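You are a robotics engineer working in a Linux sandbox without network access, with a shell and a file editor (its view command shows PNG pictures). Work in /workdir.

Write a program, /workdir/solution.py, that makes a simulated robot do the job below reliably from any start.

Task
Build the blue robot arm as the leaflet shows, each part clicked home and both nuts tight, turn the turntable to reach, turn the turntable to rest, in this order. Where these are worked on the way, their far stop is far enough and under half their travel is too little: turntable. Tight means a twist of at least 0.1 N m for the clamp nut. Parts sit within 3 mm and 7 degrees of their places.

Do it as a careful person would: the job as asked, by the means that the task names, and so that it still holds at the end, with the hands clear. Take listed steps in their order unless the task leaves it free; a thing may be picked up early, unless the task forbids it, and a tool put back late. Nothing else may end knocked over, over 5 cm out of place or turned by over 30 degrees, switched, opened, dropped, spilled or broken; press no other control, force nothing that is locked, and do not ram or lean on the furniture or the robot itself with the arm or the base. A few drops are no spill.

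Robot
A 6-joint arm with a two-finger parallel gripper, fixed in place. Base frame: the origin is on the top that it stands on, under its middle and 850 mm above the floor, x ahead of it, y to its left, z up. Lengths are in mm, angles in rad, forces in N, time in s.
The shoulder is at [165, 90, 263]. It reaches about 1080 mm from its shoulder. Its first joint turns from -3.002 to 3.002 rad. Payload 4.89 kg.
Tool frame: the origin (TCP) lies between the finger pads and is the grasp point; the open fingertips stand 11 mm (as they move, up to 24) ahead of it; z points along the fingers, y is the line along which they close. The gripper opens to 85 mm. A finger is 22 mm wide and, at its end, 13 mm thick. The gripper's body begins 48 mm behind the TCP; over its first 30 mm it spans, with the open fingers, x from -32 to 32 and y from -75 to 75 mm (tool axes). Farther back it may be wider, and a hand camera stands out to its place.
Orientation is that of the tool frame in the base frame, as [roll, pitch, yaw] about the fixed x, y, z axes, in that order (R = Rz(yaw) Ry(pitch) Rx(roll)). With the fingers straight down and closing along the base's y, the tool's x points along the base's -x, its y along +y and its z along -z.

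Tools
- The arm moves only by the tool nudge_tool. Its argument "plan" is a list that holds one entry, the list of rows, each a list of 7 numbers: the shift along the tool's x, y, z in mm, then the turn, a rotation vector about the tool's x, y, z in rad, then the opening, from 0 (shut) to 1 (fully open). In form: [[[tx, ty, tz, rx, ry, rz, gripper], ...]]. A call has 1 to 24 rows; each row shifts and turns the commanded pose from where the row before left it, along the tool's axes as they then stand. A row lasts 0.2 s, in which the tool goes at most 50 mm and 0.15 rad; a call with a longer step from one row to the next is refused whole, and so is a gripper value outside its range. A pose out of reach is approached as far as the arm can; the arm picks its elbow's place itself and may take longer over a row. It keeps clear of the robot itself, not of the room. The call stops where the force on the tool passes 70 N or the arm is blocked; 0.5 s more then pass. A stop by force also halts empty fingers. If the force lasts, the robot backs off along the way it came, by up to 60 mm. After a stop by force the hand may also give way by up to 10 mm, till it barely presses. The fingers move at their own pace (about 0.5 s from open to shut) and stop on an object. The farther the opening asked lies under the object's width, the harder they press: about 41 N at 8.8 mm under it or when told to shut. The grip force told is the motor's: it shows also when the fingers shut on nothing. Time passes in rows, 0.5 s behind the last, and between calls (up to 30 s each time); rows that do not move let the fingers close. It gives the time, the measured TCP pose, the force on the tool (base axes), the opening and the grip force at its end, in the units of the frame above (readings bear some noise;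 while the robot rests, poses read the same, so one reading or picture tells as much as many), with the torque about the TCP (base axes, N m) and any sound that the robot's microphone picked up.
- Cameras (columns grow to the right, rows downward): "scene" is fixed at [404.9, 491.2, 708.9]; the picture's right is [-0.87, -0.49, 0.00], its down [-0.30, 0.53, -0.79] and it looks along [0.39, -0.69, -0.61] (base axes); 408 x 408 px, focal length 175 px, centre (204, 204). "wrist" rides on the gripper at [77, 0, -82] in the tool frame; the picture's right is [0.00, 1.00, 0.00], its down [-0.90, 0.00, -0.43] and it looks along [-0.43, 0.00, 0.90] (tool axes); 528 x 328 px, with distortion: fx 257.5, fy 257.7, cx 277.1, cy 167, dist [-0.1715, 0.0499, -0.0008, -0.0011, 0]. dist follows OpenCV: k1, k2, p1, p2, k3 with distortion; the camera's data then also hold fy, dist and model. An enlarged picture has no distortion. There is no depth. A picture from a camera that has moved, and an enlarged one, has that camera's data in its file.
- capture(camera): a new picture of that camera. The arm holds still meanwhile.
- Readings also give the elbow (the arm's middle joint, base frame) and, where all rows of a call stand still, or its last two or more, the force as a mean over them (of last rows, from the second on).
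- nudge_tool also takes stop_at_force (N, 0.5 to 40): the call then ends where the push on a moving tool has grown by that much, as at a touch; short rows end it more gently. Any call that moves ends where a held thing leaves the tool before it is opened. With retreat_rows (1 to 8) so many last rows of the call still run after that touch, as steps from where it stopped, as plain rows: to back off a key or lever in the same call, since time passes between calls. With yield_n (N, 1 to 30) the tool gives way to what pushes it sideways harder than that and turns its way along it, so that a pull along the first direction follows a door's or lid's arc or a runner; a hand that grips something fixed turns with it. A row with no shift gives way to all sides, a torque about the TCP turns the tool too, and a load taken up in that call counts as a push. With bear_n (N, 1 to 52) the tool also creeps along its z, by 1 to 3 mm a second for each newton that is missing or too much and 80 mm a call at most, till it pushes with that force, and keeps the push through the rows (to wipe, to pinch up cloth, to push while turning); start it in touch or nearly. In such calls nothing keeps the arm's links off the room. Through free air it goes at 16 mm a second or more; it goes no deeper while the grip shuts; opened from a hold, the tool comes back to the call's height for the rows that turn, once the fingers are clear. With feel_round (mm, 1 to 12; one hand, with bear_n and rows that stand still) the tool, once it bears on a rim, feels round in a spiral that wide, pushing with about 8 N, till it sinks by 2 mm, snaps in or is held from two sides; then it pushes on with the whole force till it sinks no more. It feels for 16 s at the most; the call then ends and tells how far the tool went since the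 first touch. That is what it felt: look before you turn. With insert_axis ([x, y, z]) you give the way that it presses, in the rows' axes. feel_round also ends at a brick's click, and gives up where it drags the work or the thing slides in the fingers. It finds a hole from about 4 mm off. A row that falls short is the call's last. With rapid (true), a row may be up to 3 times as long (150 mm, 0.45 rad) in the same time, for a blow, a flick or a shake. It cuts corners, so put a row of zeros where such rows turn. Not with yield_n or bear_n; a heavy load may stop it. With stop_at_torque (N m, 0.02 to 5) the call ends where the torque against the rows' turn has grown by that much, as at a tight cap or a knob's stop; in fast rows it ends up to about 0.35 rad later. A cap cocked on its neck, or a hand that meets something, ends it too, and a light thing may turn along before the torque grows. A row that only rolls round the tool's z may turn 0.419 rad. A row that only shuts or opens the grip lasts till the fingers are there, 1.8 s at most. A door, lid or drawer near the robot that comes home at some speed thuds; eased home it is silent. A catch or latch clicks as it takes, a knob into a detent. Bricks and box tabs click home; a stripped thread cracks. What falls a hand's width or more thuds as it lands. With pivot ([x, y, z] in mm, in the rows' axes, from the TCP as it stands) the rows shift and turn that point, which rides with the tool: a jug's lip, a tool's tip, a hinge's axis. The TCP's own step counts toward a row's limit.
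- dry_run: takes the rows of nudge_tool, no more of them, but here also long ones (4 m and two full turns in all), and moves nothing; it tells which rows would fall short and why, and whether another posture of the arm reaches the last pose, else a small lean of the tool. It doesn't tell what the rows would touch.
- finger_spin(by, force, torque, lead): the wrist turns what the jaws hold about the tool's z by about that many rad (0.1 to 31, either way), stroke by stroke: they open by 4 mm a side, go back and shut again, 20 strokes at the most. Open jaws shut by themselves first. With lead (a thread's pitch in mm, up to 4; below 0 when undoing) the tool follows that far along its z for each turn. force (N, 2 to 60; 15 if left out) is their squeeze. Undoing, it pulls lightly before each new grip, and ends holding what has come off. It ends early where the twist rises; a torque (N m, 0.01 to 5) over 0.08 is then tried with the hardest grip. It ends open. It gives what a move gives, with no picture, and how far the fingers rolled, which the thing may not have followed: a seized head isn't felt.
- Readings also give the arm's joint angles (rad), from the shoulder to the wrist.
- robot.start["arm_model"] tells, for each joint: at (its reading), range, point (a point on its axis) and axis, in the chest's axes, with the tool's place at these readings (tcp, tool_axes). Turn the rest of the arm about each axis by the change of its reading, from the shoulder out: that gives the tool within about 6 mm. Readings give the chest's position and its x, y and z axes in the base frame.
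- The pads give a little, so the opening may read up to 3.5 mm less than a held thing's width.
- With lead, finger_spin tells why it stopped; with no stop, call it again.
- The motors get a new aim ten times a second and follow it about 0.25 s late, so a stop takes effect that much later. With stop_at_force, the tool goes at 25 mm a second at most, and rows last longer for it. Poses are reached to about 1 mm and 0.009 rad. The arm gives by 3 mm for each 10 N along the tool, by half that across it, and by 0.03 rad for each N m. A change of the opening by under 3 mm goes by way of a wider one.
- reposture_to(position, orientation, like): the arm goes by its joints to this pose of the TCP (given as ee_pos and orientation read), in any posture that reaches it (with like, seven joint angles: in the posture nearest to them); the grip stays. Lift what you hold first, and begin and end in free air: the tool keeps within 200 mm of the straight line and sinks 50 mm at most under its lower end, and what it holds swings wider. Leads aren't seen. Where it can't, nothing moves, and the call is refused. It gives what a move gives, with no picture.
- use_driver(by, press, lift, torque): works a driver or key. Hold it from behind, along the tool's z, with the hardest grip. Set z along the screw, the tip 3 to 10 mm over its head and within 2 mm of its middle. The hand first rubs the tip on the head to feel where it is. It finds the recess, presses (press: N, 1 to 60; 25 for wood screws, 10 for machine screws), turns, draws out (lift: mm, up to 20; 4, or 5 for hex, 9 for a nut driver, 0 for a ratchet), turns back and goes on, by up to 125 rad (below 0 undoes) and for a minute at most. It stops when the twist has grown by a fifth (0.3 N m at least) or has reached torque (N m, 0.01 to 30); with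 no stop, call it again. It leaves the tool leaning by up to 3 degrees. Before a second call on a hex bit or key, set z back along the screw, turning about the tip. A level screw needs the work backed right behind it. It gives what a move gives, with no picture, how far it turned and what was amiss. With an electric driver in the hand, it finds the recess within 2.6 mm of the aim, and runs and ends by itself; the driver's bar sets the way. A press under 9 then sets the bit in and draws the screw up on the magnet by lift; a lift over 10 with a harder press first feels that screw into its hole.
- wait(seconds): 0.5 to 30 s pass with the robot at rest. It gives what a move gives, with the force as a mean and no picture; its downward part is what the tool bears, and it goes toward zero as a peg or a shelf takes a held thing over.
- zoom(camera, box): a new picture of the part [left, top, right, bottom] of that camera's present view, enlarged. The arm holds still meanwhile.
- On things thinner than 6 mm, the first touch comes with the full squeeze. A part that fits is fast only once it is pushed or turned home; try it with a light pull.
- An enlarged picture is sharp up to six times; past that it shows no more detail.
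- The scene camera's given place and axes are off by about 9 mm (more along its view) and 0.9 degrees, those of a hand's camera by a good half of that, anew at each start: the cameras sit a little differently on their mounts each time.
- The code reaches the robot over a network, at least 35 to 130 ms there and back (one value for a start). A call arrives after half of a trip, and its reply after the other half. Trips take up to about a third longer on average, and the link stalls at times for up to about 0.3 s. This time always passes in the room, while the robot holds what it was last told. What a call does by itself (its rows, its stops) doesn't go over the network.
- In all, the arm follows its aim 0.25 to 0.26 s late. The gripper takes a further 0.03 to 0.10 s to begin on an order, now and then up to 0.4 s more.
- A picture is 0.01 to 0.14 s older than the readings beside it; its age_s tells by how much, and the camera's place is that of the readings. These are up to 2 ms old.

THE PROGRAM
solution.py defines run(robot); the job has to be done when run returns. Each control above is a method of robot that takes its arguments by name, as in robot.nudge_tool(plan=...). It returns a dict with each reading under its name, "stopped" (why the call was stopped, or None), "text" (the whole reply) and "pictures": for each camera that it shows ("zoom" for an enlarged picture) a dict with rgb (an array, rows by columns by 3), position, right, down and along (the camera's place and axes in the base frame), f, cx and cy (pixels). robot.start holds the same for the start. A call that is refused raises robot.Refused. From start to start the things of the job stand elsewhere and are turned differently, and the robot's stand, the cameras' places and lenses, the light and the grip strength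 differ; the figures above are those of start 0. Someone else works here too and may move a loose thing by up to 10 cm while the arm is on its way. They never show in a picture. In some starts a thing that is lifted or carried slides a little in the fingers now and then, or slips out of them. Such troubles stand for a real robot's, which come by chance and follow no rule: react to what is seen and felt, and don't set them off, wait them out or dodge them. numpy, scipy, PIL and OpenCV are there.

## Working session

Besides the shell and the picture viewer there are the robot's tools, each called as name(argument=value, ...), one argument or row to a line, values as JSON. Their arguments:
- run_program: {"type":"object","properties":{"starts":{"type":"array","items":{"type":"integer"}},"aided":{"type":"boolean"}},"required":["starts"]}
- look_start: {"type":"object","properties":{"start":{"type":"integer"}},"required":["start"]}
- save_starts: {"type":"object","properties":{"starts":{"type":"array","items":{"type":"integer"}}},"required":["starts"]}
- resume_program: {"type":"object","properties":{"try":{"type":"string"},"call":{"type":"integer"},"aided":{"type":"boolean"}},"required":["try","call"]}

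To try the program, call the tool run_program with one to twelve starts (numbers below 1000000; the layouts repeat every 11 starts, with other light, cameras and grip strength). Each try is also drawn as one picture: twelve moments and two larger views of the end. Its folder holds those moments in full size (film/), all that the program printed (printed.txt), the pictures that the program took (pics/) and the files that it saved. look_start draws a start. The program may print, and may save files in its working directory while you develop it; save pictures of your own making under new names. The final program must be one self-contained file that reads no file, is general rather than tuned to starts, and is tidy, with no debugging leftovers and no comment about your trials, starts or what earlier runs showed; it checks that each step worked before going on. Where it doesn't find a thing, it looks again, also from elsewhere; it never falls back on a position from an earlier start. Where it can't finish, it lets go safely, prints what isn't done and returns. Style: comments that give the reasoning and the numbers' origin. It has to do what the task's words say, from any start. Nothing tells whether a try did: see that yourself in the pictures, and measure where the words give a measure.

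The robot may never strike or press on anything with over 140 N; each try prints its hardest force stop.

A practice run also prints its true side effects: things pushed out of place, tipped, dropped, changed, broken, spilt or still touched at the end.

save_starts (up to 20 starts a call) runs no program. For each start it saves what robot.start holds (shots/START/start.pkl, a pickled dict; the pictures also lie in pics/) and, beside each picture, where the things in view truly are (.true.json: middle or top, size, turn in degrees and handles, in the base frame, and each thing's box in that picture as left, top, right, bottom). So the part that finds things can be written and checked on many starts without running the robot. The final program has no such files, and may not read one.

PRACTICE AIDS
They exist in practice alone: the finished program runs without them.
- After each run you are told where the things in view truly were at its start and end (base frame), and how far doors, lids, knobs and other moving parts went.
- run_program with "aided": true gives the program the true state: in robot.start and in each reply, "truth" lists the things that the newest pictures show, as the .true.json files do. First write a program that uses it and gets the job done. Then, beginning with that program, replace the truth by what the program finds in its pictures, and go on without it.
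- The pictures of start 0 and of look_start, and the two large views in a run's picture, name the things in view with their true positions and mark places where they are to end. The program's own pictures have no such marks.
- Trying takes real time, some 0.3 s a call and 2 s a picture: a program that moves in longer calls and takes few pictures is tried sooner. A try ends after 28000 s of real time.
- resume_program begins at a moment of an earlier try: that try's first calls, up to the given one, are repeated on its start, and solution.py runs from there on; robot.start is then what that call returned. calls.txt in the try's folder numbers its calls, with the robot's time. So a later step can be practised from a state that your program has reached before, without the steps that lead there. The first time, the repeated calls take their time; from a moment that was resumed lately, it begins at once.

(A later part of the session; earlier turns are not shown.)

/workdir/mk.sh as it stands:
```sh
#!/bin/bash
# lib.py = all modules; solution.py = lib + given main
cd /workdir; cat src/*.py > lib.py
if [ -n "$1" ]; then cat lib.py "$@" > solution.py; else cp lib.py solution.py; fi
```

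```bash
cd /workdir && cat src/c_vision.py x_log.py; cat src/b_solid.py
```

```text
# ---------------------------------------------------------------- pictures

# Middle hue and its half width (degrees), then the saturations between which the colour becomes sure.
HUES = {"blue": (229, 17, 0.18, 0.5), "green": (163, 28, 0.15, 0.45), "red": (1, 11, 0.35, 0.65),
        "purple": (270, 22, 0.15, 0.45), "orange": (26, 11, 0.6, 0.8), "gold": (41, 11, 0.64, 0.8),
        "wood": (33, 14, 0.15, 0.3)}


def ramp(x, zero, one):
    return np.clip((x - zero) / (one - zero), 0, 1)


def colour_maps(rgb):
    """For each pixel of a white-balanced picture (the bench reads 1), how well it goes with each of COLOURS (0 to 255)."""
    hue, saturation, value = cv2.split(cv2.cvtColor(rgb + np.float32(0.01), cv2.COLOR_RGB2HSV))
    maps = np.full(rgb.shape[:2] + (len(COLOURS),), 255, np.uint8)
    vivid = saturation * np.clip(0.6 + 0.45 * value, 1, 1.3)        # strong light washes colours out
    lit = 255 * ramp(value, 0.02, 0.05)
    for name, (middle, width, pale, strong) in HUES.items():
        off = np.abs((hue - middle + 180) % 360 - 180)
        maps[..., COLOURS.index(name)] = ramp(off, 1.5 * width, 0.8 * width) * ramp(vivid, pale, strong) * lit
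    plain = ramp(saturation, 0.5, 0.3)
    maps[..., COLOURS.index("black")] = 255 * np.maximum(ramp(value, 0.3, 0.12), 0.3 * plain)
    maps[..., COLOURS.index("white")] = 255 * plain * ramp(value, 0.08, 0.25)
    maps[..., COLOURS.index("grey")] = 255 * np.maximum(plain, 0.3)
    # Brass is golden only in places; elsewhere it gleams or mirrors the bench.
    sheen = np.maximum(0.7 * ramp(abs(hue - 44), 24, 14) * ramp(saturation, 0.05, 0.2), 0.3 * plain)
    maps[..., COLOURS.index("brass")] = np.maximum(maps[..., COLOURS.index("gold")], 255 * sheen)
    return maps


def white_of(rgb):
    """How the white bench reads in a picture: the bright ones among its pale pixels, short of glare."""
    pixels = rgb[::3, ::3].reshape(-1, 3).astype(float)
    pixels = pixels[(pixels.min(1) > 0.6 * pixels.max(1)) & (pixels.max(1) < 254)]
    if len(pixels) < 50:
        return np.full(3, 200.0)
    return np.median(pixels[np.argsort(pixels.sum(1))[int(0.6 * len(pixels)):int(0.9 * len(pixels))]], 0)


class View:
    """An enlarged picture (these have no distortion) with its camera's pose."""

    def __init__(self, picture, mount, white):
        self.rgb = picture["rgb"].astype(np.float32) / np.asarray(white, np.float32)
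        self.f = picture["f"]
        self.centre = np.array([picture["cx"], picture["cy"]]) - 0.5      # a pixel's middle is at its number
        self.centre_pixel = np.array(self.rgb.shape[1::-1]) / 2
        self.told = pose(picture["position"], axes(picture["along"], np.asarray(picture["right"], float)))
        self.mount = mount
        self.hand = None              # (solid, pose) of the fingers, which hide a part of the picture
        self.levels = {}

    @property
    def camera(self):
        return self.told @ self.mount

    def project(self, points):
        local = apply(inv(self.camera), points)
        return self.centre + self.f * local[..., :2] / local[..., 2:], local[..., 2]

    def rays(self, pixels):
        flat = (np.asarray(pixels, float) - self.centre) / self.f
        return unit(np.concatenate([flat, np.ones_like(flat[..., :1])], -1)) @ self.camera[:3, :3].T

    def on_plane(self, pixels, z):
        rays, origin = self.rays(pixels), self.camera[:3, 3]
        return origin + rays * (z - origin[2]) / rays[..., 2:]

    def inside(self, pixels, margin=0):
        return np.all((pixels >= margin) & (pixels <= np.array(self.rgb.shape[1::-1]) - 1 - margin), axis=-1)

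    def scale(self, point):
        """Pixels for each mm at this point."""
        return self.f / self.project(point)[1]

    def blurred(self, step):
        """Tones and colour maps, smoothed for reading at every step-th pixel."""
        if step not in self.levels:
            soft = cv2.GaussianBlur(self.rgb, (0, 0), 0.7 * step)
            self.levels[step] = soft, colour_maps(soft)
        return self.levels[step]


def sample(image, pixels):
    pixels = pixels.astype(np.float32)
    return cv2.remap(image, pixels[..., 0], pixels[..., 1], cv2.INTER_LINEAR, borderMode=cv2.BORDER_REPLICATE)


def lookup(maps, pixels, channel):
    u = np.clip(np.rint(pixels[..., 0]).astype(int), 0, maps.shape[1] - 1)
    v = np.clip(np.rint(pixels[..., 1]).astype(int), 0, maps.shape[0] - 1)
    return maps[v, u, channel] / 255


# ---------------------------------------------------------------- fitting solids to pictures

def hidden(points, origin, blockers):
    """Which of these points lie behind one of the (solid, pose) pairs, seen from origin."""
    mask = np.zeros(len(points), bool)
    rays, far = unit(points - origin), np.linalg.norm(points - origin, axis=1)
    for solid, T in blockers:
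        middle = apply(T, solid.centre) - origin
        near = np.flatnonzero(~mask & ((rays @ middle) ** 2 >= middle @ middle - solid.reach ** 2))
        if len(near):
            mask[near] = solid.cast(apply(inv(T), origin), rays[near] @ T[:3, :3])[0] < far[near] - 1.5
    return mask


def outline(solid, origin, most=500, aside=0.5):
    """The edge points of a solid that show from origin, all in the solid's own frame.

    Returns their numbers, places, the directions across them and the colours on their two sides
    (-1 where the background shows).
    """
    e = solid.edges
    look = unit(e[:, :3] - origin)
    facing1, facing2 = (look * e[:, 6:9]).sum(1) < 0, (look * e[:, 9:12]).sum(1) < 0
    bend = (e[:, 6:9] * e[:, 9:12]).sum(1)
    rim = facing1 != facing2
    end_on = np.abs((look * e[:, 3:6]).sum(1)) > 0.95
    index = np.flatnonzero((rim | (facing1 & (bend < 0.9))) & ~end_on)
    if len(index) > most:
        index = index[np.linspace(0, len(index) - 1, most).astype(int)]
    e, look, rim, bend = e[index], look[index], rim[index], bend[index]
    outward = e[:, 6:9] + e[:, 9:12]
    across = unit(np.cross(e[:, 3:6], look))
    across *= np.where((across * outward).sum(1) < 0, -1, 1)[:, None]
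    # A rounded edge shows where the sight line grazes it, or, seen from the front, at its crest.
    points = e[:, :3] + e[:, 12:13] * (np.where(rim[:, None], across, unit(outward)) - outward / (1 + bend[:, None]))
    far = np.linalg.norm(e[:, :3] - origin, axis=1)
    free = solid.cast(origin, look, shrink=0.05)[0] > far - 0.3
    index, points, across, far, corner = index[free], points[free], across[free], far[free], e[free, :3]
    colours, normals = [], []
    for sign in (-1, 1):
        length, face = solid.cast(origin, unit(corner + sign * aside * across - origin))
        colours.append(np.where(np.isfinite(length), solid.colours[solid.owner[face]], -1))
        normals.append(solid.planes[face, :3])
    shows = (colours[0] != colours[1]) | ((colours[0] >= 0) & ((normals[0] * normals[1]).sum(1) < 0.9))
    return index[shows], points[shows], across[shows], np.column_stack(colours)[shows]


class Edges:
    """A solid's edge points in one view, each with the likeliest picture edges found across it."""

    def __init__(self, solid, T, view, reach, blockers, most):
        origin = view.camera[:3, 3]
        index, points, across, colours = outline(solid, apply(inv(T), origin), most)
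        world = apply(T, points)
        pixels, depth = view.project(world)
        keep = view.inside(pixels, 3) & (depth > 20)
        keep[keep] = ~hidden(world[keep], origin, list(blockers) + ([view.hand] if view.hand else []))
        self.view, self.index, self.points, self.colours = view, index[keep], points[keep], colours[keep]
        pixels, world = pixels[keep], world[keep]
        along = unit(view.project(world + 0.1 * solid.edges[self.index, 3:6] @ T[:3, :3].T)[0] - pixels)
        normal = along[:, ::-1] * [1, -1]
        side = view.project(world + 0.1 * across[keep] @ T[:3, :3].T)[0] - pixels
        self.normal = normal * np.where((normal * side).sum(1) < 0, -1, 1)[:, None]
        self.scale = view.scale(apply(T, solid.centre))
        self.found = self.worth = np.zeros((0, 4))
        if len(pixels):
            self.search(pixels, along, reach)

    def search(self, pixels, along, reach):
        step = int(np.clip(2 ** np.floor(np.log2(reach * self.scale / 8)), 1, 4))
        half = int(reach * self.scale / step) + 4
        tones, maps = self.view.blurred(step)
        line = pixels[:, None] + step * np.arange(-half, half + 1)[:, None] * self.normal[:, None]
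        profile = sum(sample(tones, line + k * step * along[:, None]) for k in (-2, 0, 2)) / 3
        change = np.square(profile[:, 2:] - profile[:, :-2])
        slope = np.sqrt(change.sum(2))
        before, here, after = slope[:, :-2], slope[:, 1:-1], slope[:, 2:]
        contrast = (change[:, 1:-1] / (4 * profile[:, 2:-2] + 0.08)).sum(2)       # grain grows with the root of the light
        worth = np.where((here >= before) & (here > after), contrast / (contrast + 0.035 ** 2), 0)
        # The colours on both sides have to be the solid's; a background is anything but the same colour.
        inner, outer = self.colours[:, :1], self.colours[:, 1:]
        own = np.where(inner < 0, outer, inner)
        distinct = own <= COLOURS.index("black")
        for colour, beside in ((inner, line[:, :-4]), (outer, line[:, 4:])):
            match = lookup(maps, beside, np.where(colour < 0, own, colour))
            worth = worth * np.where(colour >= 0, 0.1 + 0.9 * match, 1 - 0.75 * distinct * match)
        worth = worth * self.view.inside(line[:, 2:-2], 1)
        best = np.argsort(-worth, axis=1)[:, :4]
        before, here, after, self.worth = (np.take_along_axis(a, best, 1) for a in (before, here, after, worth))
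        fraction = np.clip(0.5 * (after - before) / np.maximum(2 * here - before - after, 1e-6), -0.5, 0.5)
        self.found = (pixels * self.normal).sum(1)[:, None] + step * (best + 2 - half + fraction)

    def misses(self, T):
        """From each edge point to its candidates, in mm at the solid's distance."""
        return (self.found - (self.view.project(apply(T, self.points))[0] * self.normal).sum(1)[:, None]) / self.scale

    def pulls(self, T, spread):
        """For each point: its expected miss, its weight, and how a shift of the point would change the miss."""
        miss = self.misses(T)
        spread = np.hypot(spread, 0.6 / self.scale)
        chance = self.worth * np.exp(-0.5 * (miss / spread) ** 2)
        total = chance.sum(1)
        camera = self.view.camera
        local = apply(inv(camera), apply(T, self.points))
        lever = np.column_stack([self.normal, -(self.normal * local[:, :2]).sum(1) / local[:, 2]])
        lever *= self.view.f / self.scale / local[:, 2:]
        weight = total / (total + 0.15) / spread ** 2
        return (chance * miss).sum(1) / (total + 1e-9), weight, lever @ camera[:3, :3].T

    def support(self, T):
        """For each point, from 0 to 1: whether the picture has a fitting edge right there."""
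        spread = np.hypot(0.3, 0.8 / self.scale)
        return (self.worth * np.exp(-0.5 * (self.misses(T) / spread) ** 2)).max(1, initial=0)


def borne_out(found, T):
    """The share of a solid's edges that the pictures show: the geometric mean over the two main directions, so that
    a few long lines which happen to run along it count for little."""
    shown = weight = 0.0
    for edges in found:
        spans = edges.normal[:, :, None] * edges.normal[:, None, :]
        whole = spans.sum(0) + 4 * np.eye(2)
        share = np.linalg.det(np.tensordot(edges.support(T), spans, 1)) / np.linalg.det(whole)
        shown += len(spans) * np.sqrt(max(share, 0))
        weight += len(spans)
    return shown / max(weight, 30)


def twisted(T, twist, point):
    return pose(twist[:3]) @ about(point, twist[3:]) @ T


SPREADS = np.array([0.5, 0.5, 0.35, 0.35, 0.25, 0.25, 0.18, 0.18])      # shares of the reach, narrowing step by step
ALIKE = 0.2                                                             # neighbouring points err alike: five count as one


def fit(solid, T, views, reaches, blockers=(), loose=(20, 20, 20, 1, 1, 1), frame=None, most=400):
    """Moves a solid till its edges lie on the pictures' edges. Returns its pose and the share of edges borne out.

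    reaches tells how far (mm) edges are sought in each round, and loose how far the pose may be from the given one:
    mm along and rad about the axes of frame (if none is given, the base's axes through the solid's middle).
    """
    prior, frame = T, pose(apply(T, solid.centre)) if frame is None else frame
    hinge = apply(inv(T), frame[:3, 3])
    turned = np.kron(np.eye(2), frame[:3, :3])
    stiffness = turned @ np.diag(1 / np.square(loose)) @ turned.T
    for reach in reaches:
        found = [Edges(solid, T, view, reach, blockers, most) for view in views]
        for spread in reach * SPREADS:
            middle = apply(T, hinge)
            A, b = stiffness.copy(), stiffness @ np.r_[frame[:3, 3] - middle, rotvec(prior @ inv(T))]
            for edges in found:
                miss, weight, lever = edges.pulls(T, spread)
                J = np.hstack([lever, np.cross(apply(T, edges.points) - middle, lever)])
                A += ALIKE * J.T @ (J * weight[:, None])
                b += ALIKE * J.T @ (weight * miss)
            T = twisted(T, np.linalg.solve(A, b), middle)
    return T, borne_out(found, T)


def calibrate(solid, T, views):
    """Finds the camera's true pose in its told one, from views all round a solid that stands on the bench.

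    The views' common mount is changed in place. Returns the solid's pose and the share of edges borne out.
    """
    mount = views[0].mount
    stiffness = 1 / np.square([6, 6, 12, 0.02, 0.02, 0.02, 50, 50, 1])      # the told pose's errors; the solid is free
    alone = [fit(solid, T, [view], (12, 6, 3, 1.5), loose=(9, 9, 9, 0.015, 0.015, 0.05)) for view in views]
    for reach in (0, 3, 1.5, 1):
        poses = [T] * len(views) if reach else [P for P, _ in alone]
        found = [Edges(solid, P, view, reach or 1.5, (), 700) for P, view in zip(poses, views)]
        for spread in (reach or 12) * SPREADS:
            A, b = np.diag(stiffness), -stiffness * np.r_[mount[:3, 3], rotvec(mount), np.zeros(3)]
            for edges in found:
                miss, weight, lever = edges.pulls(T, spread)
                points, camera = apply(T, edges.points), edges.view.camera
                J = np.hstack([-lever @ camera[:3, :3], -np.cross(points - camera[:3, 3], lever) @ camera[:3, :3],
                               lever[:, :2], np.cross(points - T[:3, 3], lever)[:, 2:]])
                A += ALIKE * J.T @ (J * weight[:, None])
                b += ALIKE * J.T @ (weight * miss)
            step = np.linalg.solve(A, b)
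            mount[:] = mount @ pose(step[:3], step[3:6])
            T = twisted(T, np.r_[step[6:8], 0, 0, 0, step[8]], T[:3, 3])
    return T, np.concatenate([edges.support(T) for edges in found]).mean()


# ---------------------------------------------------------------- searching pictures for solids
< truncated lines 283-295 >
...   soft = cv2.GaussianBlur(view.rgb, (0, 0), 0.5 / self.shrink)
        small = cv2.resize(soft, None, fx=self.shrink, fy=self.shrink, interpolation=cv2.INTER_LINEAR)
        tones = np.sqrt(small + np.float32(0.02))
        du, dv = (cv2.Sobel(tones, -1, *order) / 4 for order in ((1, 0), (0, 1)))
        uu, uv, vv = (du * du).sum(2), (du * dv).sum(2), (dv * dv).sum(2)
        strength = uu + vv + 0.04 ** 2
        layers = [cv2.dilate(np.maximum((np.cos(a) * (uu - vv) + 2 * np.sin(a) * uv) / strength, 0).astype(np.float32),
                             np.ones((3, 3))) for a in 2 * np.pi * np.arange(BINS) / BINS]
        self.colours = colour_maps(small) / np.float32(255)
        layers = [cv2.blur(layer, (2, 2)) for layer in layers] + list(np.moveaxis(self.colours, 2, 0))
        # Beyond the picture's border all that can be said is "perhaps".
        self.layers = np.pad(np.uint8(np.multiply(layers, 255)), [(0, 0), (BORDER,) * 2, (BORDER,) * 2], constant_values=77)
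        self.middle = np.array(small.shape[1::-1]) // 2

    def pixels(self, points):
        return (self.view.project(points)[0] + 0.5) * self.shrink - 0.5

    def rays_end(self, pixels, z):
        return self.view.on_plane((np.asarray(pixels, float) + 0.5) / self.shrink - 0.5, z)

    def blobs(self, colour, area):
        """Seeds on the patches of this colour that may hold a thing which shows about area (mm2) of it."""
        mask = cv2.morphologyEx(np.uint8(self.colours[..., COLOURS.index(colour)] > 0.5), cv2.MORPH_CLOSE, np.ones((3, 3)))
        count, labels, stats, _ = cv2.connectedComponentsWithStats(mask)
        seeds = []
        for k in range(1, count):
            share = stats[k, cv2.CC_STAT_AREA] * self.grain ** 2 / area
            if 0.2 < share < 8:
                spots = np.argwhere(labels == k)[:, ::-1]
                # A patch that is too large may be several things that touch: its ends are tried too.
                offsets = spots - spots.mean(0)
                along = offsets @ np.linalg.eigh(offsets.T @ offsets)[1][:, 1]
                shares = np.array_split(spots[np.argsort(along)], int(share + 0.6)) if share > 1.4 else []
                seeds += [part.mean(0) for part in [spots] + shares]
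        return seeds

    def match(self, solid, T, anywhere=False):
        """How well the solid fits at best, if it is shifted a little (or anywhere) from this pose, and the pose so shifted."""
        half, stride = (self.middle, 2) if anywhere else (np.array([WINDOW, WINDOW]), 1)
        windows = np.lib.stride_tricks.sliding_window_view(self.layers, 2 * half[::-1] + 1, (1, 2))[..., ::stride, ::stride]
        origin = self.view.camera[:3, 3]
        index, points, across, colours = outline(solid, apply(inv(T), origin), 80 if anywhere else 120, 1.5)
        points, across = apply(T, points), across @ T[:3, :3].T
        here = self.pixels(points)
        du, dv = (self.pixels(points + solid.edges[index, 3:6] @ T[:3, :3].T) - here).T
        direction = np.rint(np.arctan2(du, -dv) * BINS / np.pi).astype(int) % BINS

        def mean(layer, pixels):
            u, v = np.clip(np.rint(pixels).astype(int) + BORDER - half, 0, np.subtract(windows.shape[2:0:-1], 1)).T
            return windows[layer, v, u].sum(0, np.uint16) / (255 * max(len(u), 1))

        beside = np.stack([self.pixels(points + side * max(1.5, self.grain) * across) for side in (-1, 1)], 1)
        own, known = colours.max(1), colours >= 0
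        rim = ~known[:, 1] & (own >= 0) & (own <= COLOURS.index("black"))
        score = (mean(direction, here) * (0.25 + 0.75 * mean(BINS + colours[known], beside[known]))
                 * (1 - 0.6 * mean(BINS + own[rim], 2 * beside[rim, 1] - here[rim])))
        v, u = np.unravel_index(score.argmax(), score.shape)
        middle = apply(T, solid.centre)
        return score[v, u], shifted(T, self.rays_end(self.pixels(middle) + (stride * u, stride * v) - half, middle[2]) - middle)


# ======== dev logging
import time,pickle,os,traceback
np.set_printoptions(suppress=True,precision=1,linewidth=250)
LOGF=open('log.txt','w',buffering=1); T00=time.time(); JOB=[None]; NV=[0]
def L(*a): print('%4.0f'%(JOB[0].arm.reply['time'] if JOB[0] else 0),*a,file=LOGF)
def show(T): return '%s%s'%(T[:3,3],Rotation.from_matrix(T[:3,:3]).as_euler('xyz',degrees=True))
def wrapm(cls,name,before=None,after=None):
    f=getattr(cls,name)
    def g(self,*a,**k):
        c=before(self,*a,**k) if before else None
        r=f(self,*a,**k)
        if after: after(self,r,c,*a,**k)
        return r
    setattr(cls,name,g)
def overlay(view,items,tag):
    im=(255*np.clip(view.rgb[...,::-1]*.85,0,1)**.6).astype(np.uint8).copy()
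    for solid,T in items:
        e=Edges(solid,T,view,1,[i for i in items if i[0] is not solid],500)
        if len(e.points):
            for p,s in zip(view.project(apply(T,e.points))[0],e.support(T)): cv2.circle(im,tuple(int(k) for k in p*16),12,(0,255,255) if s>.3 else (255,0,255),-1,cv2.LINE_AA,4)
    NV[0]+=1; cv2.putText(im,'%d %s'%(NV[0],tag),(3,14),0,.5,(0,0,255),1); cv2.imwrite('o%03d.jpg'%NV[0],im); return 'o%d'%NV[0]
STD=('time','ee_pos','orientation','wrist_force','ft_torque','width','grasp_force','joint angles','elbow',"joints allow a turn about the tool's z of",'chest position','chest axes')
def a_call(s,r,c,name,**k):
    extra=[l[:110].replace('the force on the tool changed by as much as was asked','force').split('; the commanded')[0] for l in r['text'].split('\n') if l.split(':')[0] not in STD and l and not l.startswith('mean force')]
    j=JOB[0]
    if extra or 'bear_n' in k:
        L('    ',name[:6],{a:b for a,b in k.items() if a in('bear_n','stop_at_force')},('h=%.1f'%j.height() if j.held else s.T[:3,3]),'F',s.force,'w%.1f'%s.width,extra)
wrapm(Robot,'call',after=a_call)
wrapm(Job,'calibrate',after=lambda s,r,c,*a:L('calibrated',r,show(s.bench.base),s.arm.mount[:3,3],rotvec(s.arm.mount)*1000))
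wrapm(Job,'handle',before=lambda s,p,straight=True:L('==',p.name,'' if straight else 'ASIDE','rt %.0f cpu %.0f'%(time.time()-T00,time.process_time())))
wrapm(Bench,'search',after=lambda s,r,c,parts,views:L('  search',len(views),{p.name[:9]:round(float(v),2) for p,v in r.items()}))
wrapm(Bench,'examine',before=lambda s,p,v:p.T,after=lambda s,r,c,p,v:L('  examine %.2f'%r[1],show(r[0]),'moved %.1f %.2f'%gap(c,r[0],p.solid.centre),[overlay(w,[(p.solid,r[0])],p.name) for w in v]))
wrapm(Bench,'track',before=lambda s,*a,**k:s.turntable,after=lambda s,r,c,v,*a,**k:L('  track %.2f'%r,show(inv(c)@s.turntable),'angle %.1f'%np.degrees(s.turned),[overlay(w,list(zip(s.built(),(s.base,s.turntable)))+([(JOB[0].held.solid,JOB[0].arm.T@JOB[0].H)] if JOB[0].held else []),'track') for w in v]))
def a_sits(s,r,c,p,v,*a):
    seat=s.seat_of(p); bl=s.things(but=[p]); T,sup=fit(p.solid,seat,v,(2,1),bl,(.5,.5,.1,.01,.01,.01)); F,o=fit(p.solid,seat,v,(5,2.5,1),bl,(2,2,3,.1,.1,.1))
    L('  sits',p.name,r,'%.2f %.2f'%(sup,o),show(inv(seat)@F),[overlay(w,[(p.solid,T)],'sits') for w in v] if not r or len(v)==1 else '')
wrapm(Bench,'sits',after=a_sits)
def b_take(s,p,st,v):
    gr=p.grasps; G=gr.G[st.g]; T=st.T@G; w=gr.width[st.g]
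    L('  take w%.1f+%d tip%s dir%s lean %.0f roll %.1f cost %.1f'%(w,st.room,apply(G,Z*fingertip(w)).round(0),G[:3,2]+0,np.degrees(angle(T[:3,2],-Z)),roll_of(T),st.cost),'seat' if st.straight else 'PARK','twist %.2f'%st.twist if st.twist else '')
wrapm(Job,'take',before=b_take,after=lambda s,r,c,p,st,v:L('  holds w%.1f'%s.arm.width,show(s.H@p.grasps.G[st.g])))
def b_regard(s,view):
    p=s.held; pads=s.arm.T@pose(Z*(fingertip(s.arm.width)-4)); T=s.arm.T@s.H
    _,kept=fit(p.solid,T,[view],(1.5,1),[],(.25,.25,.25,.004,.004,.004),pads); P,sup=fit(p.solid,T,[view],(4,2,1),[],(3,.3,3,.01,.15,.01),pads)
    return s.H,'kept %.2f free %.2f %s'%(kept,sup,show(inv(pads)@P@inv(T)@pads))
wrapm(Job,'regard',before=b_regard,after=lambda s,r,c,v:L('  regard',c[1],'' if c[0] is s.H else 'SLIP %.2f '%r+show(s.H@inv(c[0]))))
wrapm(Job,'press_home',after=lambda s,r,c:L('  home',r,show(inv(s.bench.seat_of(s.held))@s.arm.T@s.H)))
wrapm(Job,'turn_to',after=lambda s,r,c,g:L('turned',r,'%.1f'%np.degrees(s.bench.turned)))
def dump(j,name): pickle.dump(dict(base=j.bench.base,turntable=j.bench.turntable,board=j.bench.board,parts=[(p.T,p.seated) for p in j.bench.parts],T=j.arm.T,H=j.H,held=j.held and j.held.name,width=j.arm.width),open(name,'wb'))
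_init=Setback.__init__
def _si(s,*a): _init(s,*a); L('  SETBACK',*a); dump(JOB[0],'state%04d.pkl'%JOB[0].arm.reply['time'])
Setback.__init__=_si
def run(robot):
    job=JOB[0]=Job(robot)
    try: job.do()
    except (Stuck,Setback,robot.Refused) as t: print('Giving up',t); L('GIVING UP',traceback.format_exc())
    except Exception: print('CRASH',traceback.format_exc()[-600:]); L('CRASH',traceback.format_exc()); return
    job.finish(); L('END rt %.0f cpu %.0f'%(time.time()-T00,time.process_time()))
# ---------------------------------------------------------------- solids

# Those up to black are rare enough on the bench to tell a part from its background.
COLOURS = ["blue", "green", "red", "purple", "orange", "gold", "black", "brass", "white", "grey", "wood", "hole", "hand"]


class Piece:
    """A convex piece of a solid: its corners, colour and the radius that its edges are rounded by.

    A piece of colour "hole" stands for the mouth of a bore: it is seen, but cannot be touched.
    """

    def __init__(self, corners, colour, radius=0.3):
        self.corners, self.colour, self.radius = np.array(corners, float), colour, radius

    def moved(self, T):
        return Piece(apply(T, self.corners), self.colour, self.radius)

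    def faces_and_edges(self):
        hull = ConvexHull(self.corners)
        planes = hull.equations
        edges = []
        for i, (simplex, neighbours) in enumerate(zip(hull.simplices, hull.neighbors)):
            for k, j in enumerate(neighbours):
                if j > i and planes[i, :3] @ planes[j, :3] < 0.9999:
                    edges.append((*np.delete(simplex, k), planes[i, :3], planes[j, :3]))
        first = np.unique(planes.round(4) + 0.0, axis=0, return_index=True)[1]
        return planes[first], edges, self.corners[hull.simplices]


def box(x, y, z, colour, radius=0.3):
    return Piece(list(itertools.product(x, y, z)), colour, radius)


def prism(outline, span, colour, axis=2, radius=0.3):
    """An outline in the two other axes, drawn out over span along this axis."""
    return Piece([np.insert(np.array(p, float), axis, h) for p in outline for h in span], colour, radius)


def cylinder(centre, r, span, colour, axis=2, radius=0.2, sides=20):
    a = np.arange(sides) * 2 * np.pi / sides
    r = r * 2 / (1 + np.cos(np.pi / sides))       # the polygon straddles the circle
    return prism(np.add(centre, r * np.column_stack([np.cos(a), np.sin(a)])), span, colour, axis, radius)


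def tenon(x, y, z, colour, chamfer=1.5, rise=2.5):
    """A box whose top is chamfered all round."""
    top = [(x[0] + chamfer, x[1] - chamfer), (y[0] + chamfer, y[1] - chamfer), (z[1],)]
    return Piece(list(itertools.product(x, y, (z[0], z[1] - rise))) + list(itertools.product(*top)), colour)


def wall(axis, inner, outer, span, z, colour, lead=(1.3, 2.0)):
    """A pocket's wall between inner and outer along this level axis, its inner top edge cut off as a lead-in."""
    step = np.sign(outer - inner) * lead[0]
    section = [(inner, z[0]), (outer, z[0]), (outer, z[1]), (inner + step, z[1]), (inner, z[1] - lead[1])]
    return prism(section, span, colour, 1 - axis, radius=0.2)


class Solid:
    """A union of convex pieces, with points along its edges (to see it by) and on its skin (to touch it by)."""

    def __init__(self, pieces, spacing=1.5):
        self.pieces = pieces
        planes, rows, triangles = [], [], []
        for k, piece in enumerate(pieces):
            faces, edges, facets = piece.faces_and_edges()
            planes.append(faces)
            if piece.colour != "hole":
                triangles.extend(facets)
            for i, j, n1, n2 in edges:
                a, b = piece.corners[i], piece.corners[j]
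                length = np.linalg.norm(b - a)
                count = max(1, int(length / spacing))
                for t in (np.arange(count) + 0.5) / count:
                    rows.append([*(a + t * (b - a)), *(b - a) / length, *n1, *n2, piece.radius, k, i, j, t])
        self.starts = np.cumsum([0] + [len(p) for p in planes[:-1]])
        self.planes = np.vstack(planes).astype(np.float32)
        self.owner = np.repeat(np.arange(len(pieces)), [len(p) for p in planes])
        self.colours = np.array([COLOURS.index(p.colour) for p in pieces])
        self.corners = np.vstack([p.corners for p in pieces])
        self.low, self.high = self.corners.min(0), self.corners.max(0)
        self.centre = (self.low + self.high) / 2
        self.reach = np.linalg.norm(self.corners - self.centre, axis=1).max()
        rows = np.array(rows)
        self.edges = rows[self.distance(rows[:, :3]) > -0.05]
        self.triangles = np.array(triangles)
        self._skin = None

    @property
    def skin(self):
        """Points about 2 mm apart all over the surface."""
        if self._skin is None:
            points = []
            for a, b, c in self.triangles:
                n = int(max(np.linalg.norm(b - a), np.linalg.norm(c - a), np.linalg.norm(c - b)) / 2) + 1
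                u, v = np.nonzero(np.add.outer(np.arange(n + 1), np.arange(n + 1)) <= n)
                points.append(a + np.outer(u / n, b - a) + np.outer(v / n, c - a))
            points = np.vstack(points)
            points = points[np.unique(np.floor(points / 1.5 + 0.123), axis=0, return_index=True)[1]]
            points = np.vstack([points[self.distance(points) > -0.05], self.corners])
            self._skin = points
        return self._skin

    def distance(self, points):
        """From the surface, below 0 inside; near edges it is a little less than the true one."""
        heights = np.asarray(points, np.float32) @ self.planes[:, :3].T + self.planes[:, 3]
        return np.maximum.reduceat(heights, self.starts, axis=1).min(1)

    def cast(self, origin, rays, shrink=0.0):
        """Where unit rays from origin first meet the solid: their length (inf for a miss) and the face's number."""
        height = (self.planes[:, :3] @ origin + self.planes[:, 3] + shrink).astype(np.float32)
        slope = self.planes[:, :3] @ rays.T.astype(np.float32)
        slope[slope == 0] = 1e-9
        t = -height[:, None] / slope
        entering = np.where(slope < 0, t, np.float32(0))
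        enter = np.maximum.reduceat(entering, self.starts)
        leave = np.minimum.reduceat(np.where(slope < 0, np.float32(np.inf), t), self.starts)
        enter[(enter > leave) | (enter <= 0)] = np.inf
        length = enter.min(0)
        face = np.argmax((entering == length) & (self.owner[:, None] == enter.argmin(0)), axis=0)
        return length, face
```

```bash
cd /workdir; cat dv.py; cat t10.py t8.py; cat all4.sh; ls runs | tail -30
```

```text
import pickle,json,glob,time,sys
exec(open('/workdir/lib.py').read())
np.set_printoptions(suppress=True,precision=2,linewidth=200)
def show(T): return '%s %s'%(T[:3,3].round(1),Rotation.from_matrix(T[:3,:3]).as_euler('xyz',degrees=True).round(1))
def truth(s):
    out=[]
    for f in sorted(glob.glob('/workdir/shots/%d/pics/*.true.json'%s)):
        for t in json.load(open(f))['things']:
            if not any(o['name']==t['name'] and o['centre']==t['centre'] for o in out): out.append(t)
    return out
def mkview(d,mount,white):
    v=View(dict(rgb=d['rgb'],f=d['f'],cx=d['centre'][0]+.5,cy=d['centre'][1]+.5,position=d['told'][:3,3],along=d['told'][:3,2],right=d['told'][:3,0]),mount,white)
    v.hand=hand_solid(d['width']),d['T']; v.kind=d.get('kind'); return v
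def overlay(view,items,zoom=1):
    im=(255*np.clip(view.rgb[...,::-1]*.85,0,1)**.6).astype(np.uint8).copy()
    im=cv2.resize(im,None,fx=zoom,fy=zoom)
    for solid,T in items:
        e=Edges(solid,T,view,1,[],500)
        if len(e.points):
            for p,s in zip(view.project(apply(T,e.points))[0],e.support(T)): cv2.circle(im,tuple(int(k) for k in ((p+.5)*zoom-.5)*16),12,(0,255,255) if s>.3 else (255,0,255),-1,cv2.LINE_AA,4)
    return im
def montage(ims,cols,name='m.png'):
    ims=list(ims)
    while len(ims)%cols: ims.append(ims[0]*0)
    cv2.imwrite(name,np.vstack([np.hstack(ims[i:i+cols]) for i in range(0,len(ims),cols)]))

import re,os
from PIL import Image
class Run:
    """views of a run, by time"""
    def __init__(s,r,st):
        s.d=glob.glob('/workdir/runs/%03d_start%d'%(r,st))[0]; s.log=open(s.d+'/log.txt').read().split('\n')
        l=[x for x in s.log if 'calibrated True' in x][0]; n=[float(v) for v in re.findall(r'-?\d+\.?\d*',l.split('True')[1])]
        s.base=pose(n[:3],np.radians(n[5])*Z); s.mount=pose(n[6:9],np.array(n[9:12])/1000)
        s.calls=[(int(a.split()[0]),float(a.split()[1])) for a in open(s.d+'/calls.txt') if 'zoom' in a and a.split()[0].isdigit()]
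        s.files=sorted(glob.glob(s.d+'/pics/*_zoom.png'),key=lambda f:int(os.path.basename(f).split('_')[0]))
        s.white=white_of(np.array(Image.open(s.files[1]).convert('RGB')))
    def view(s,i,width=85):
        f=s.files[i]; d=json.load(open(f[:-3]+'json')); d['rgb']=np.array(Image.open(f).convert('RGB'))
        v=View(d,s.mount,s.white); v.hand=hand_solid(width),v.told@inv(CAMERA); return v
    def before(s,t,n=2,width=85):
        k=[i for i,c in enumerate(s.calls) if c[1]<=t+0.6][-n:]
        return [s.view(i,width) for i in k]
    def examines(s):
        cur=None
        for l in s.log:
            if '==' in l: cur=l.split('==')[1].split('  ')[0].replace('ASIDE','').split(' rt')[0].strip()
            if ' examine ' in l:
                n=[float(v) for v in re.findall(r'-?\d+\.?\d*',l.split('moved')[0])]
                yield cur,n[0],n[1],pose(n[2:5],Rotation.from_euler('xyz',n[5:8],degrees=True).as_matrix())
exec(open('dv.py').read())
b=Bench(); b.base,b.board,Ts=pickle.load(open('scene%s.pkl'%sys.argv[1],'rb')); b.turntable=b.base
if sys.argv[1]=='6': b.set_stand(shifted(b.base,[-43,-10,0]),shifted(b.base,[-43,-10,0]))
for p,T in zip(b.parts,Ts): p.T=T
for p in b.parts:
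    if len(sys.argv)<3 or any(a in p.name for a in sys.argv[2:]):
        t0=time.time(); pl=Planner(b,p); flat,on,nx=pl.onward; gr=p.grasps
        print(p.name,'%.0fs'%(time.time()-t0))
        for k,R in enumerate(p.rests):
            g=nx[k]
            if g is None: print('   up',R[2].round(2)+0,'NO WAY'); continue
            later=flat[:,g]+on; to=later.argmin(); direct=flat[k,g]+gr.hold[g]+pl.seat_bound[g]+gr.own_cost(g)+pl.at_seat(g)[1]
            print('  ',k,'up',R[2].round(2)+0,'steady %.2f cost %.1f'%(p.steadiness[k],on[k]),'w%.1f'%gr.width[g],'tip',apply(gr.G[g],Z*fingertip(gr.width[g])).round(0)+0,'dir',gr.G[g][:3,2].round(1)+0,'hold %.1f'%gr.hold[g],'SEAT push %.1f'%gr.push[g] if abs(direct-on[k])<1e-6 else '-> %d'%to)
    p.seated=True; p.T=b.seat_of(p)
exec(open('dv.py').read())
VERB=len(sys.argv)==2
b=Bench()
t0=time.time(); print([len(p.grasps.G) for p in b.parts],time.time()-t0)
def desc(p,g,P):
    gr=p.grasps; G=gr.G[g]; T=P@G
    return 'w%.1f tip%s dir%s hold %.1f push %.1f own %.1f lean %.0f roll %.1f'%(gr.width[g],apply(G,Z*fingertip(gr.width[g])).round(0),G[:3,2].round(1)+0,gr.hold[g],gr.push[g],gr.own_cost(g),np.degrees(angle(T[:3,2],-Z)),roll_of(T))
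for s in map(int,sys.argv[1:]):
    b.base,b.board,Ts=pickle.load(open('scene%d.pkl'%s,'rb'))
    if s==6: b.base=shifted(b.base,[-43,-10,0])
    b.turntable=b.base
    for p,T in zip(b.parts,Ts):
        p.T=T@pose(turn=Z*heading(T[2,:2])) if p.threaded else T; p.seated=False
        if T[2,2]<-.7 and p.name!='clamp bar': p.T=b.tipped(p,T@about(p.solid.centre,np.pi*X))
    print('START',s); tall=time.time()
    for p in b.parts:
        for k in range(4):
            t0=time.time(); pl=Planner(b,p); st=pl.first_step()
            for tw in (.35,-.35,.7,-.7):
                st=st or pl.first_step(twist=tw)
            t1=time.time()
            if st is None: print('  NO PLAN',p.name,show(p.T),'%.1fs'%(t1-t0)); break
            g,P,room,straight,tw,cost=st
            if tw: print('  TWIST',p.name,tw,room,desc(p,g,P),'%.1fs'%(t1-t0)); p.T=P; continue
            pass; G=p.grasps.G[g]; w=p.grasps.width[g]
            goal=pl.at_seat(g)[0] if straight else pl.parking(g,inv(G)); t2=time.time()
            if goal is None: print('  NO PARKING',p.name,desc(p,g,P)); break
            sp=Space(b); A=sp.stance(p.middle,210,(0,1.5,-1.5,2.8,-2.8),(0,.45,-.45)); ok=''
            if A is None: ok+=' NO STANCE'
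            elif sp.route(A,drawn_back(P@G,APPROACH),swept(w,ROOM)) is None: ok+=' NO ROUTE IN'
            c=apply(inv(G),p.solid.corners); boxes=np.vstack([swept(w),[[c.min(0),c.max(0)]]])
            if Space(b,[p]).route(raised(P@G,35),raised(goal@G,(p.depth if straight else 0)+HOVER),boxes) is None: ok+=' NO ROUTE OUT'
            if VERB or ok or not straight or cost>6 or t1-t0>5: print('  %-17s %s %.1f'%(p.name,'seat' if straight else 'PARK',cost),desc(p,g,P),'%.1f %.1f %.1fs'%(t1-t0,t2-t1,time.time()-t2),ok)
            p.T=goal
            if straight: break
        p.T=b.seat_of(p); p.seated=True
    print('  %.0f s'%(time.time()-tall))
./mk.sh; export OMP_NUM_THREADS=1 OPENBLAS_NUM_THREADS=1; (python3 -u t4.py 0 1 2 3 4 > o1.txt &  python3 -u t4.py 5 6 7 8 9 10 > o2.txt; wait); cat o1.txt o2.txt; python3 errs.py
010_start0
011_start0
012_start0
013_start0
014_start0
014_start1
014_start10
014_start2
014_start3
014_start4
014_start5
014_start6
014_start7
014_start8
014_start9
015_start0
015_start4
015_start9
016_start0
017_start0
018_start1
018_start2
018_start3
018_start4
018_start5
018_start6
018_start7
018_start8
019_start0
020_start1
```

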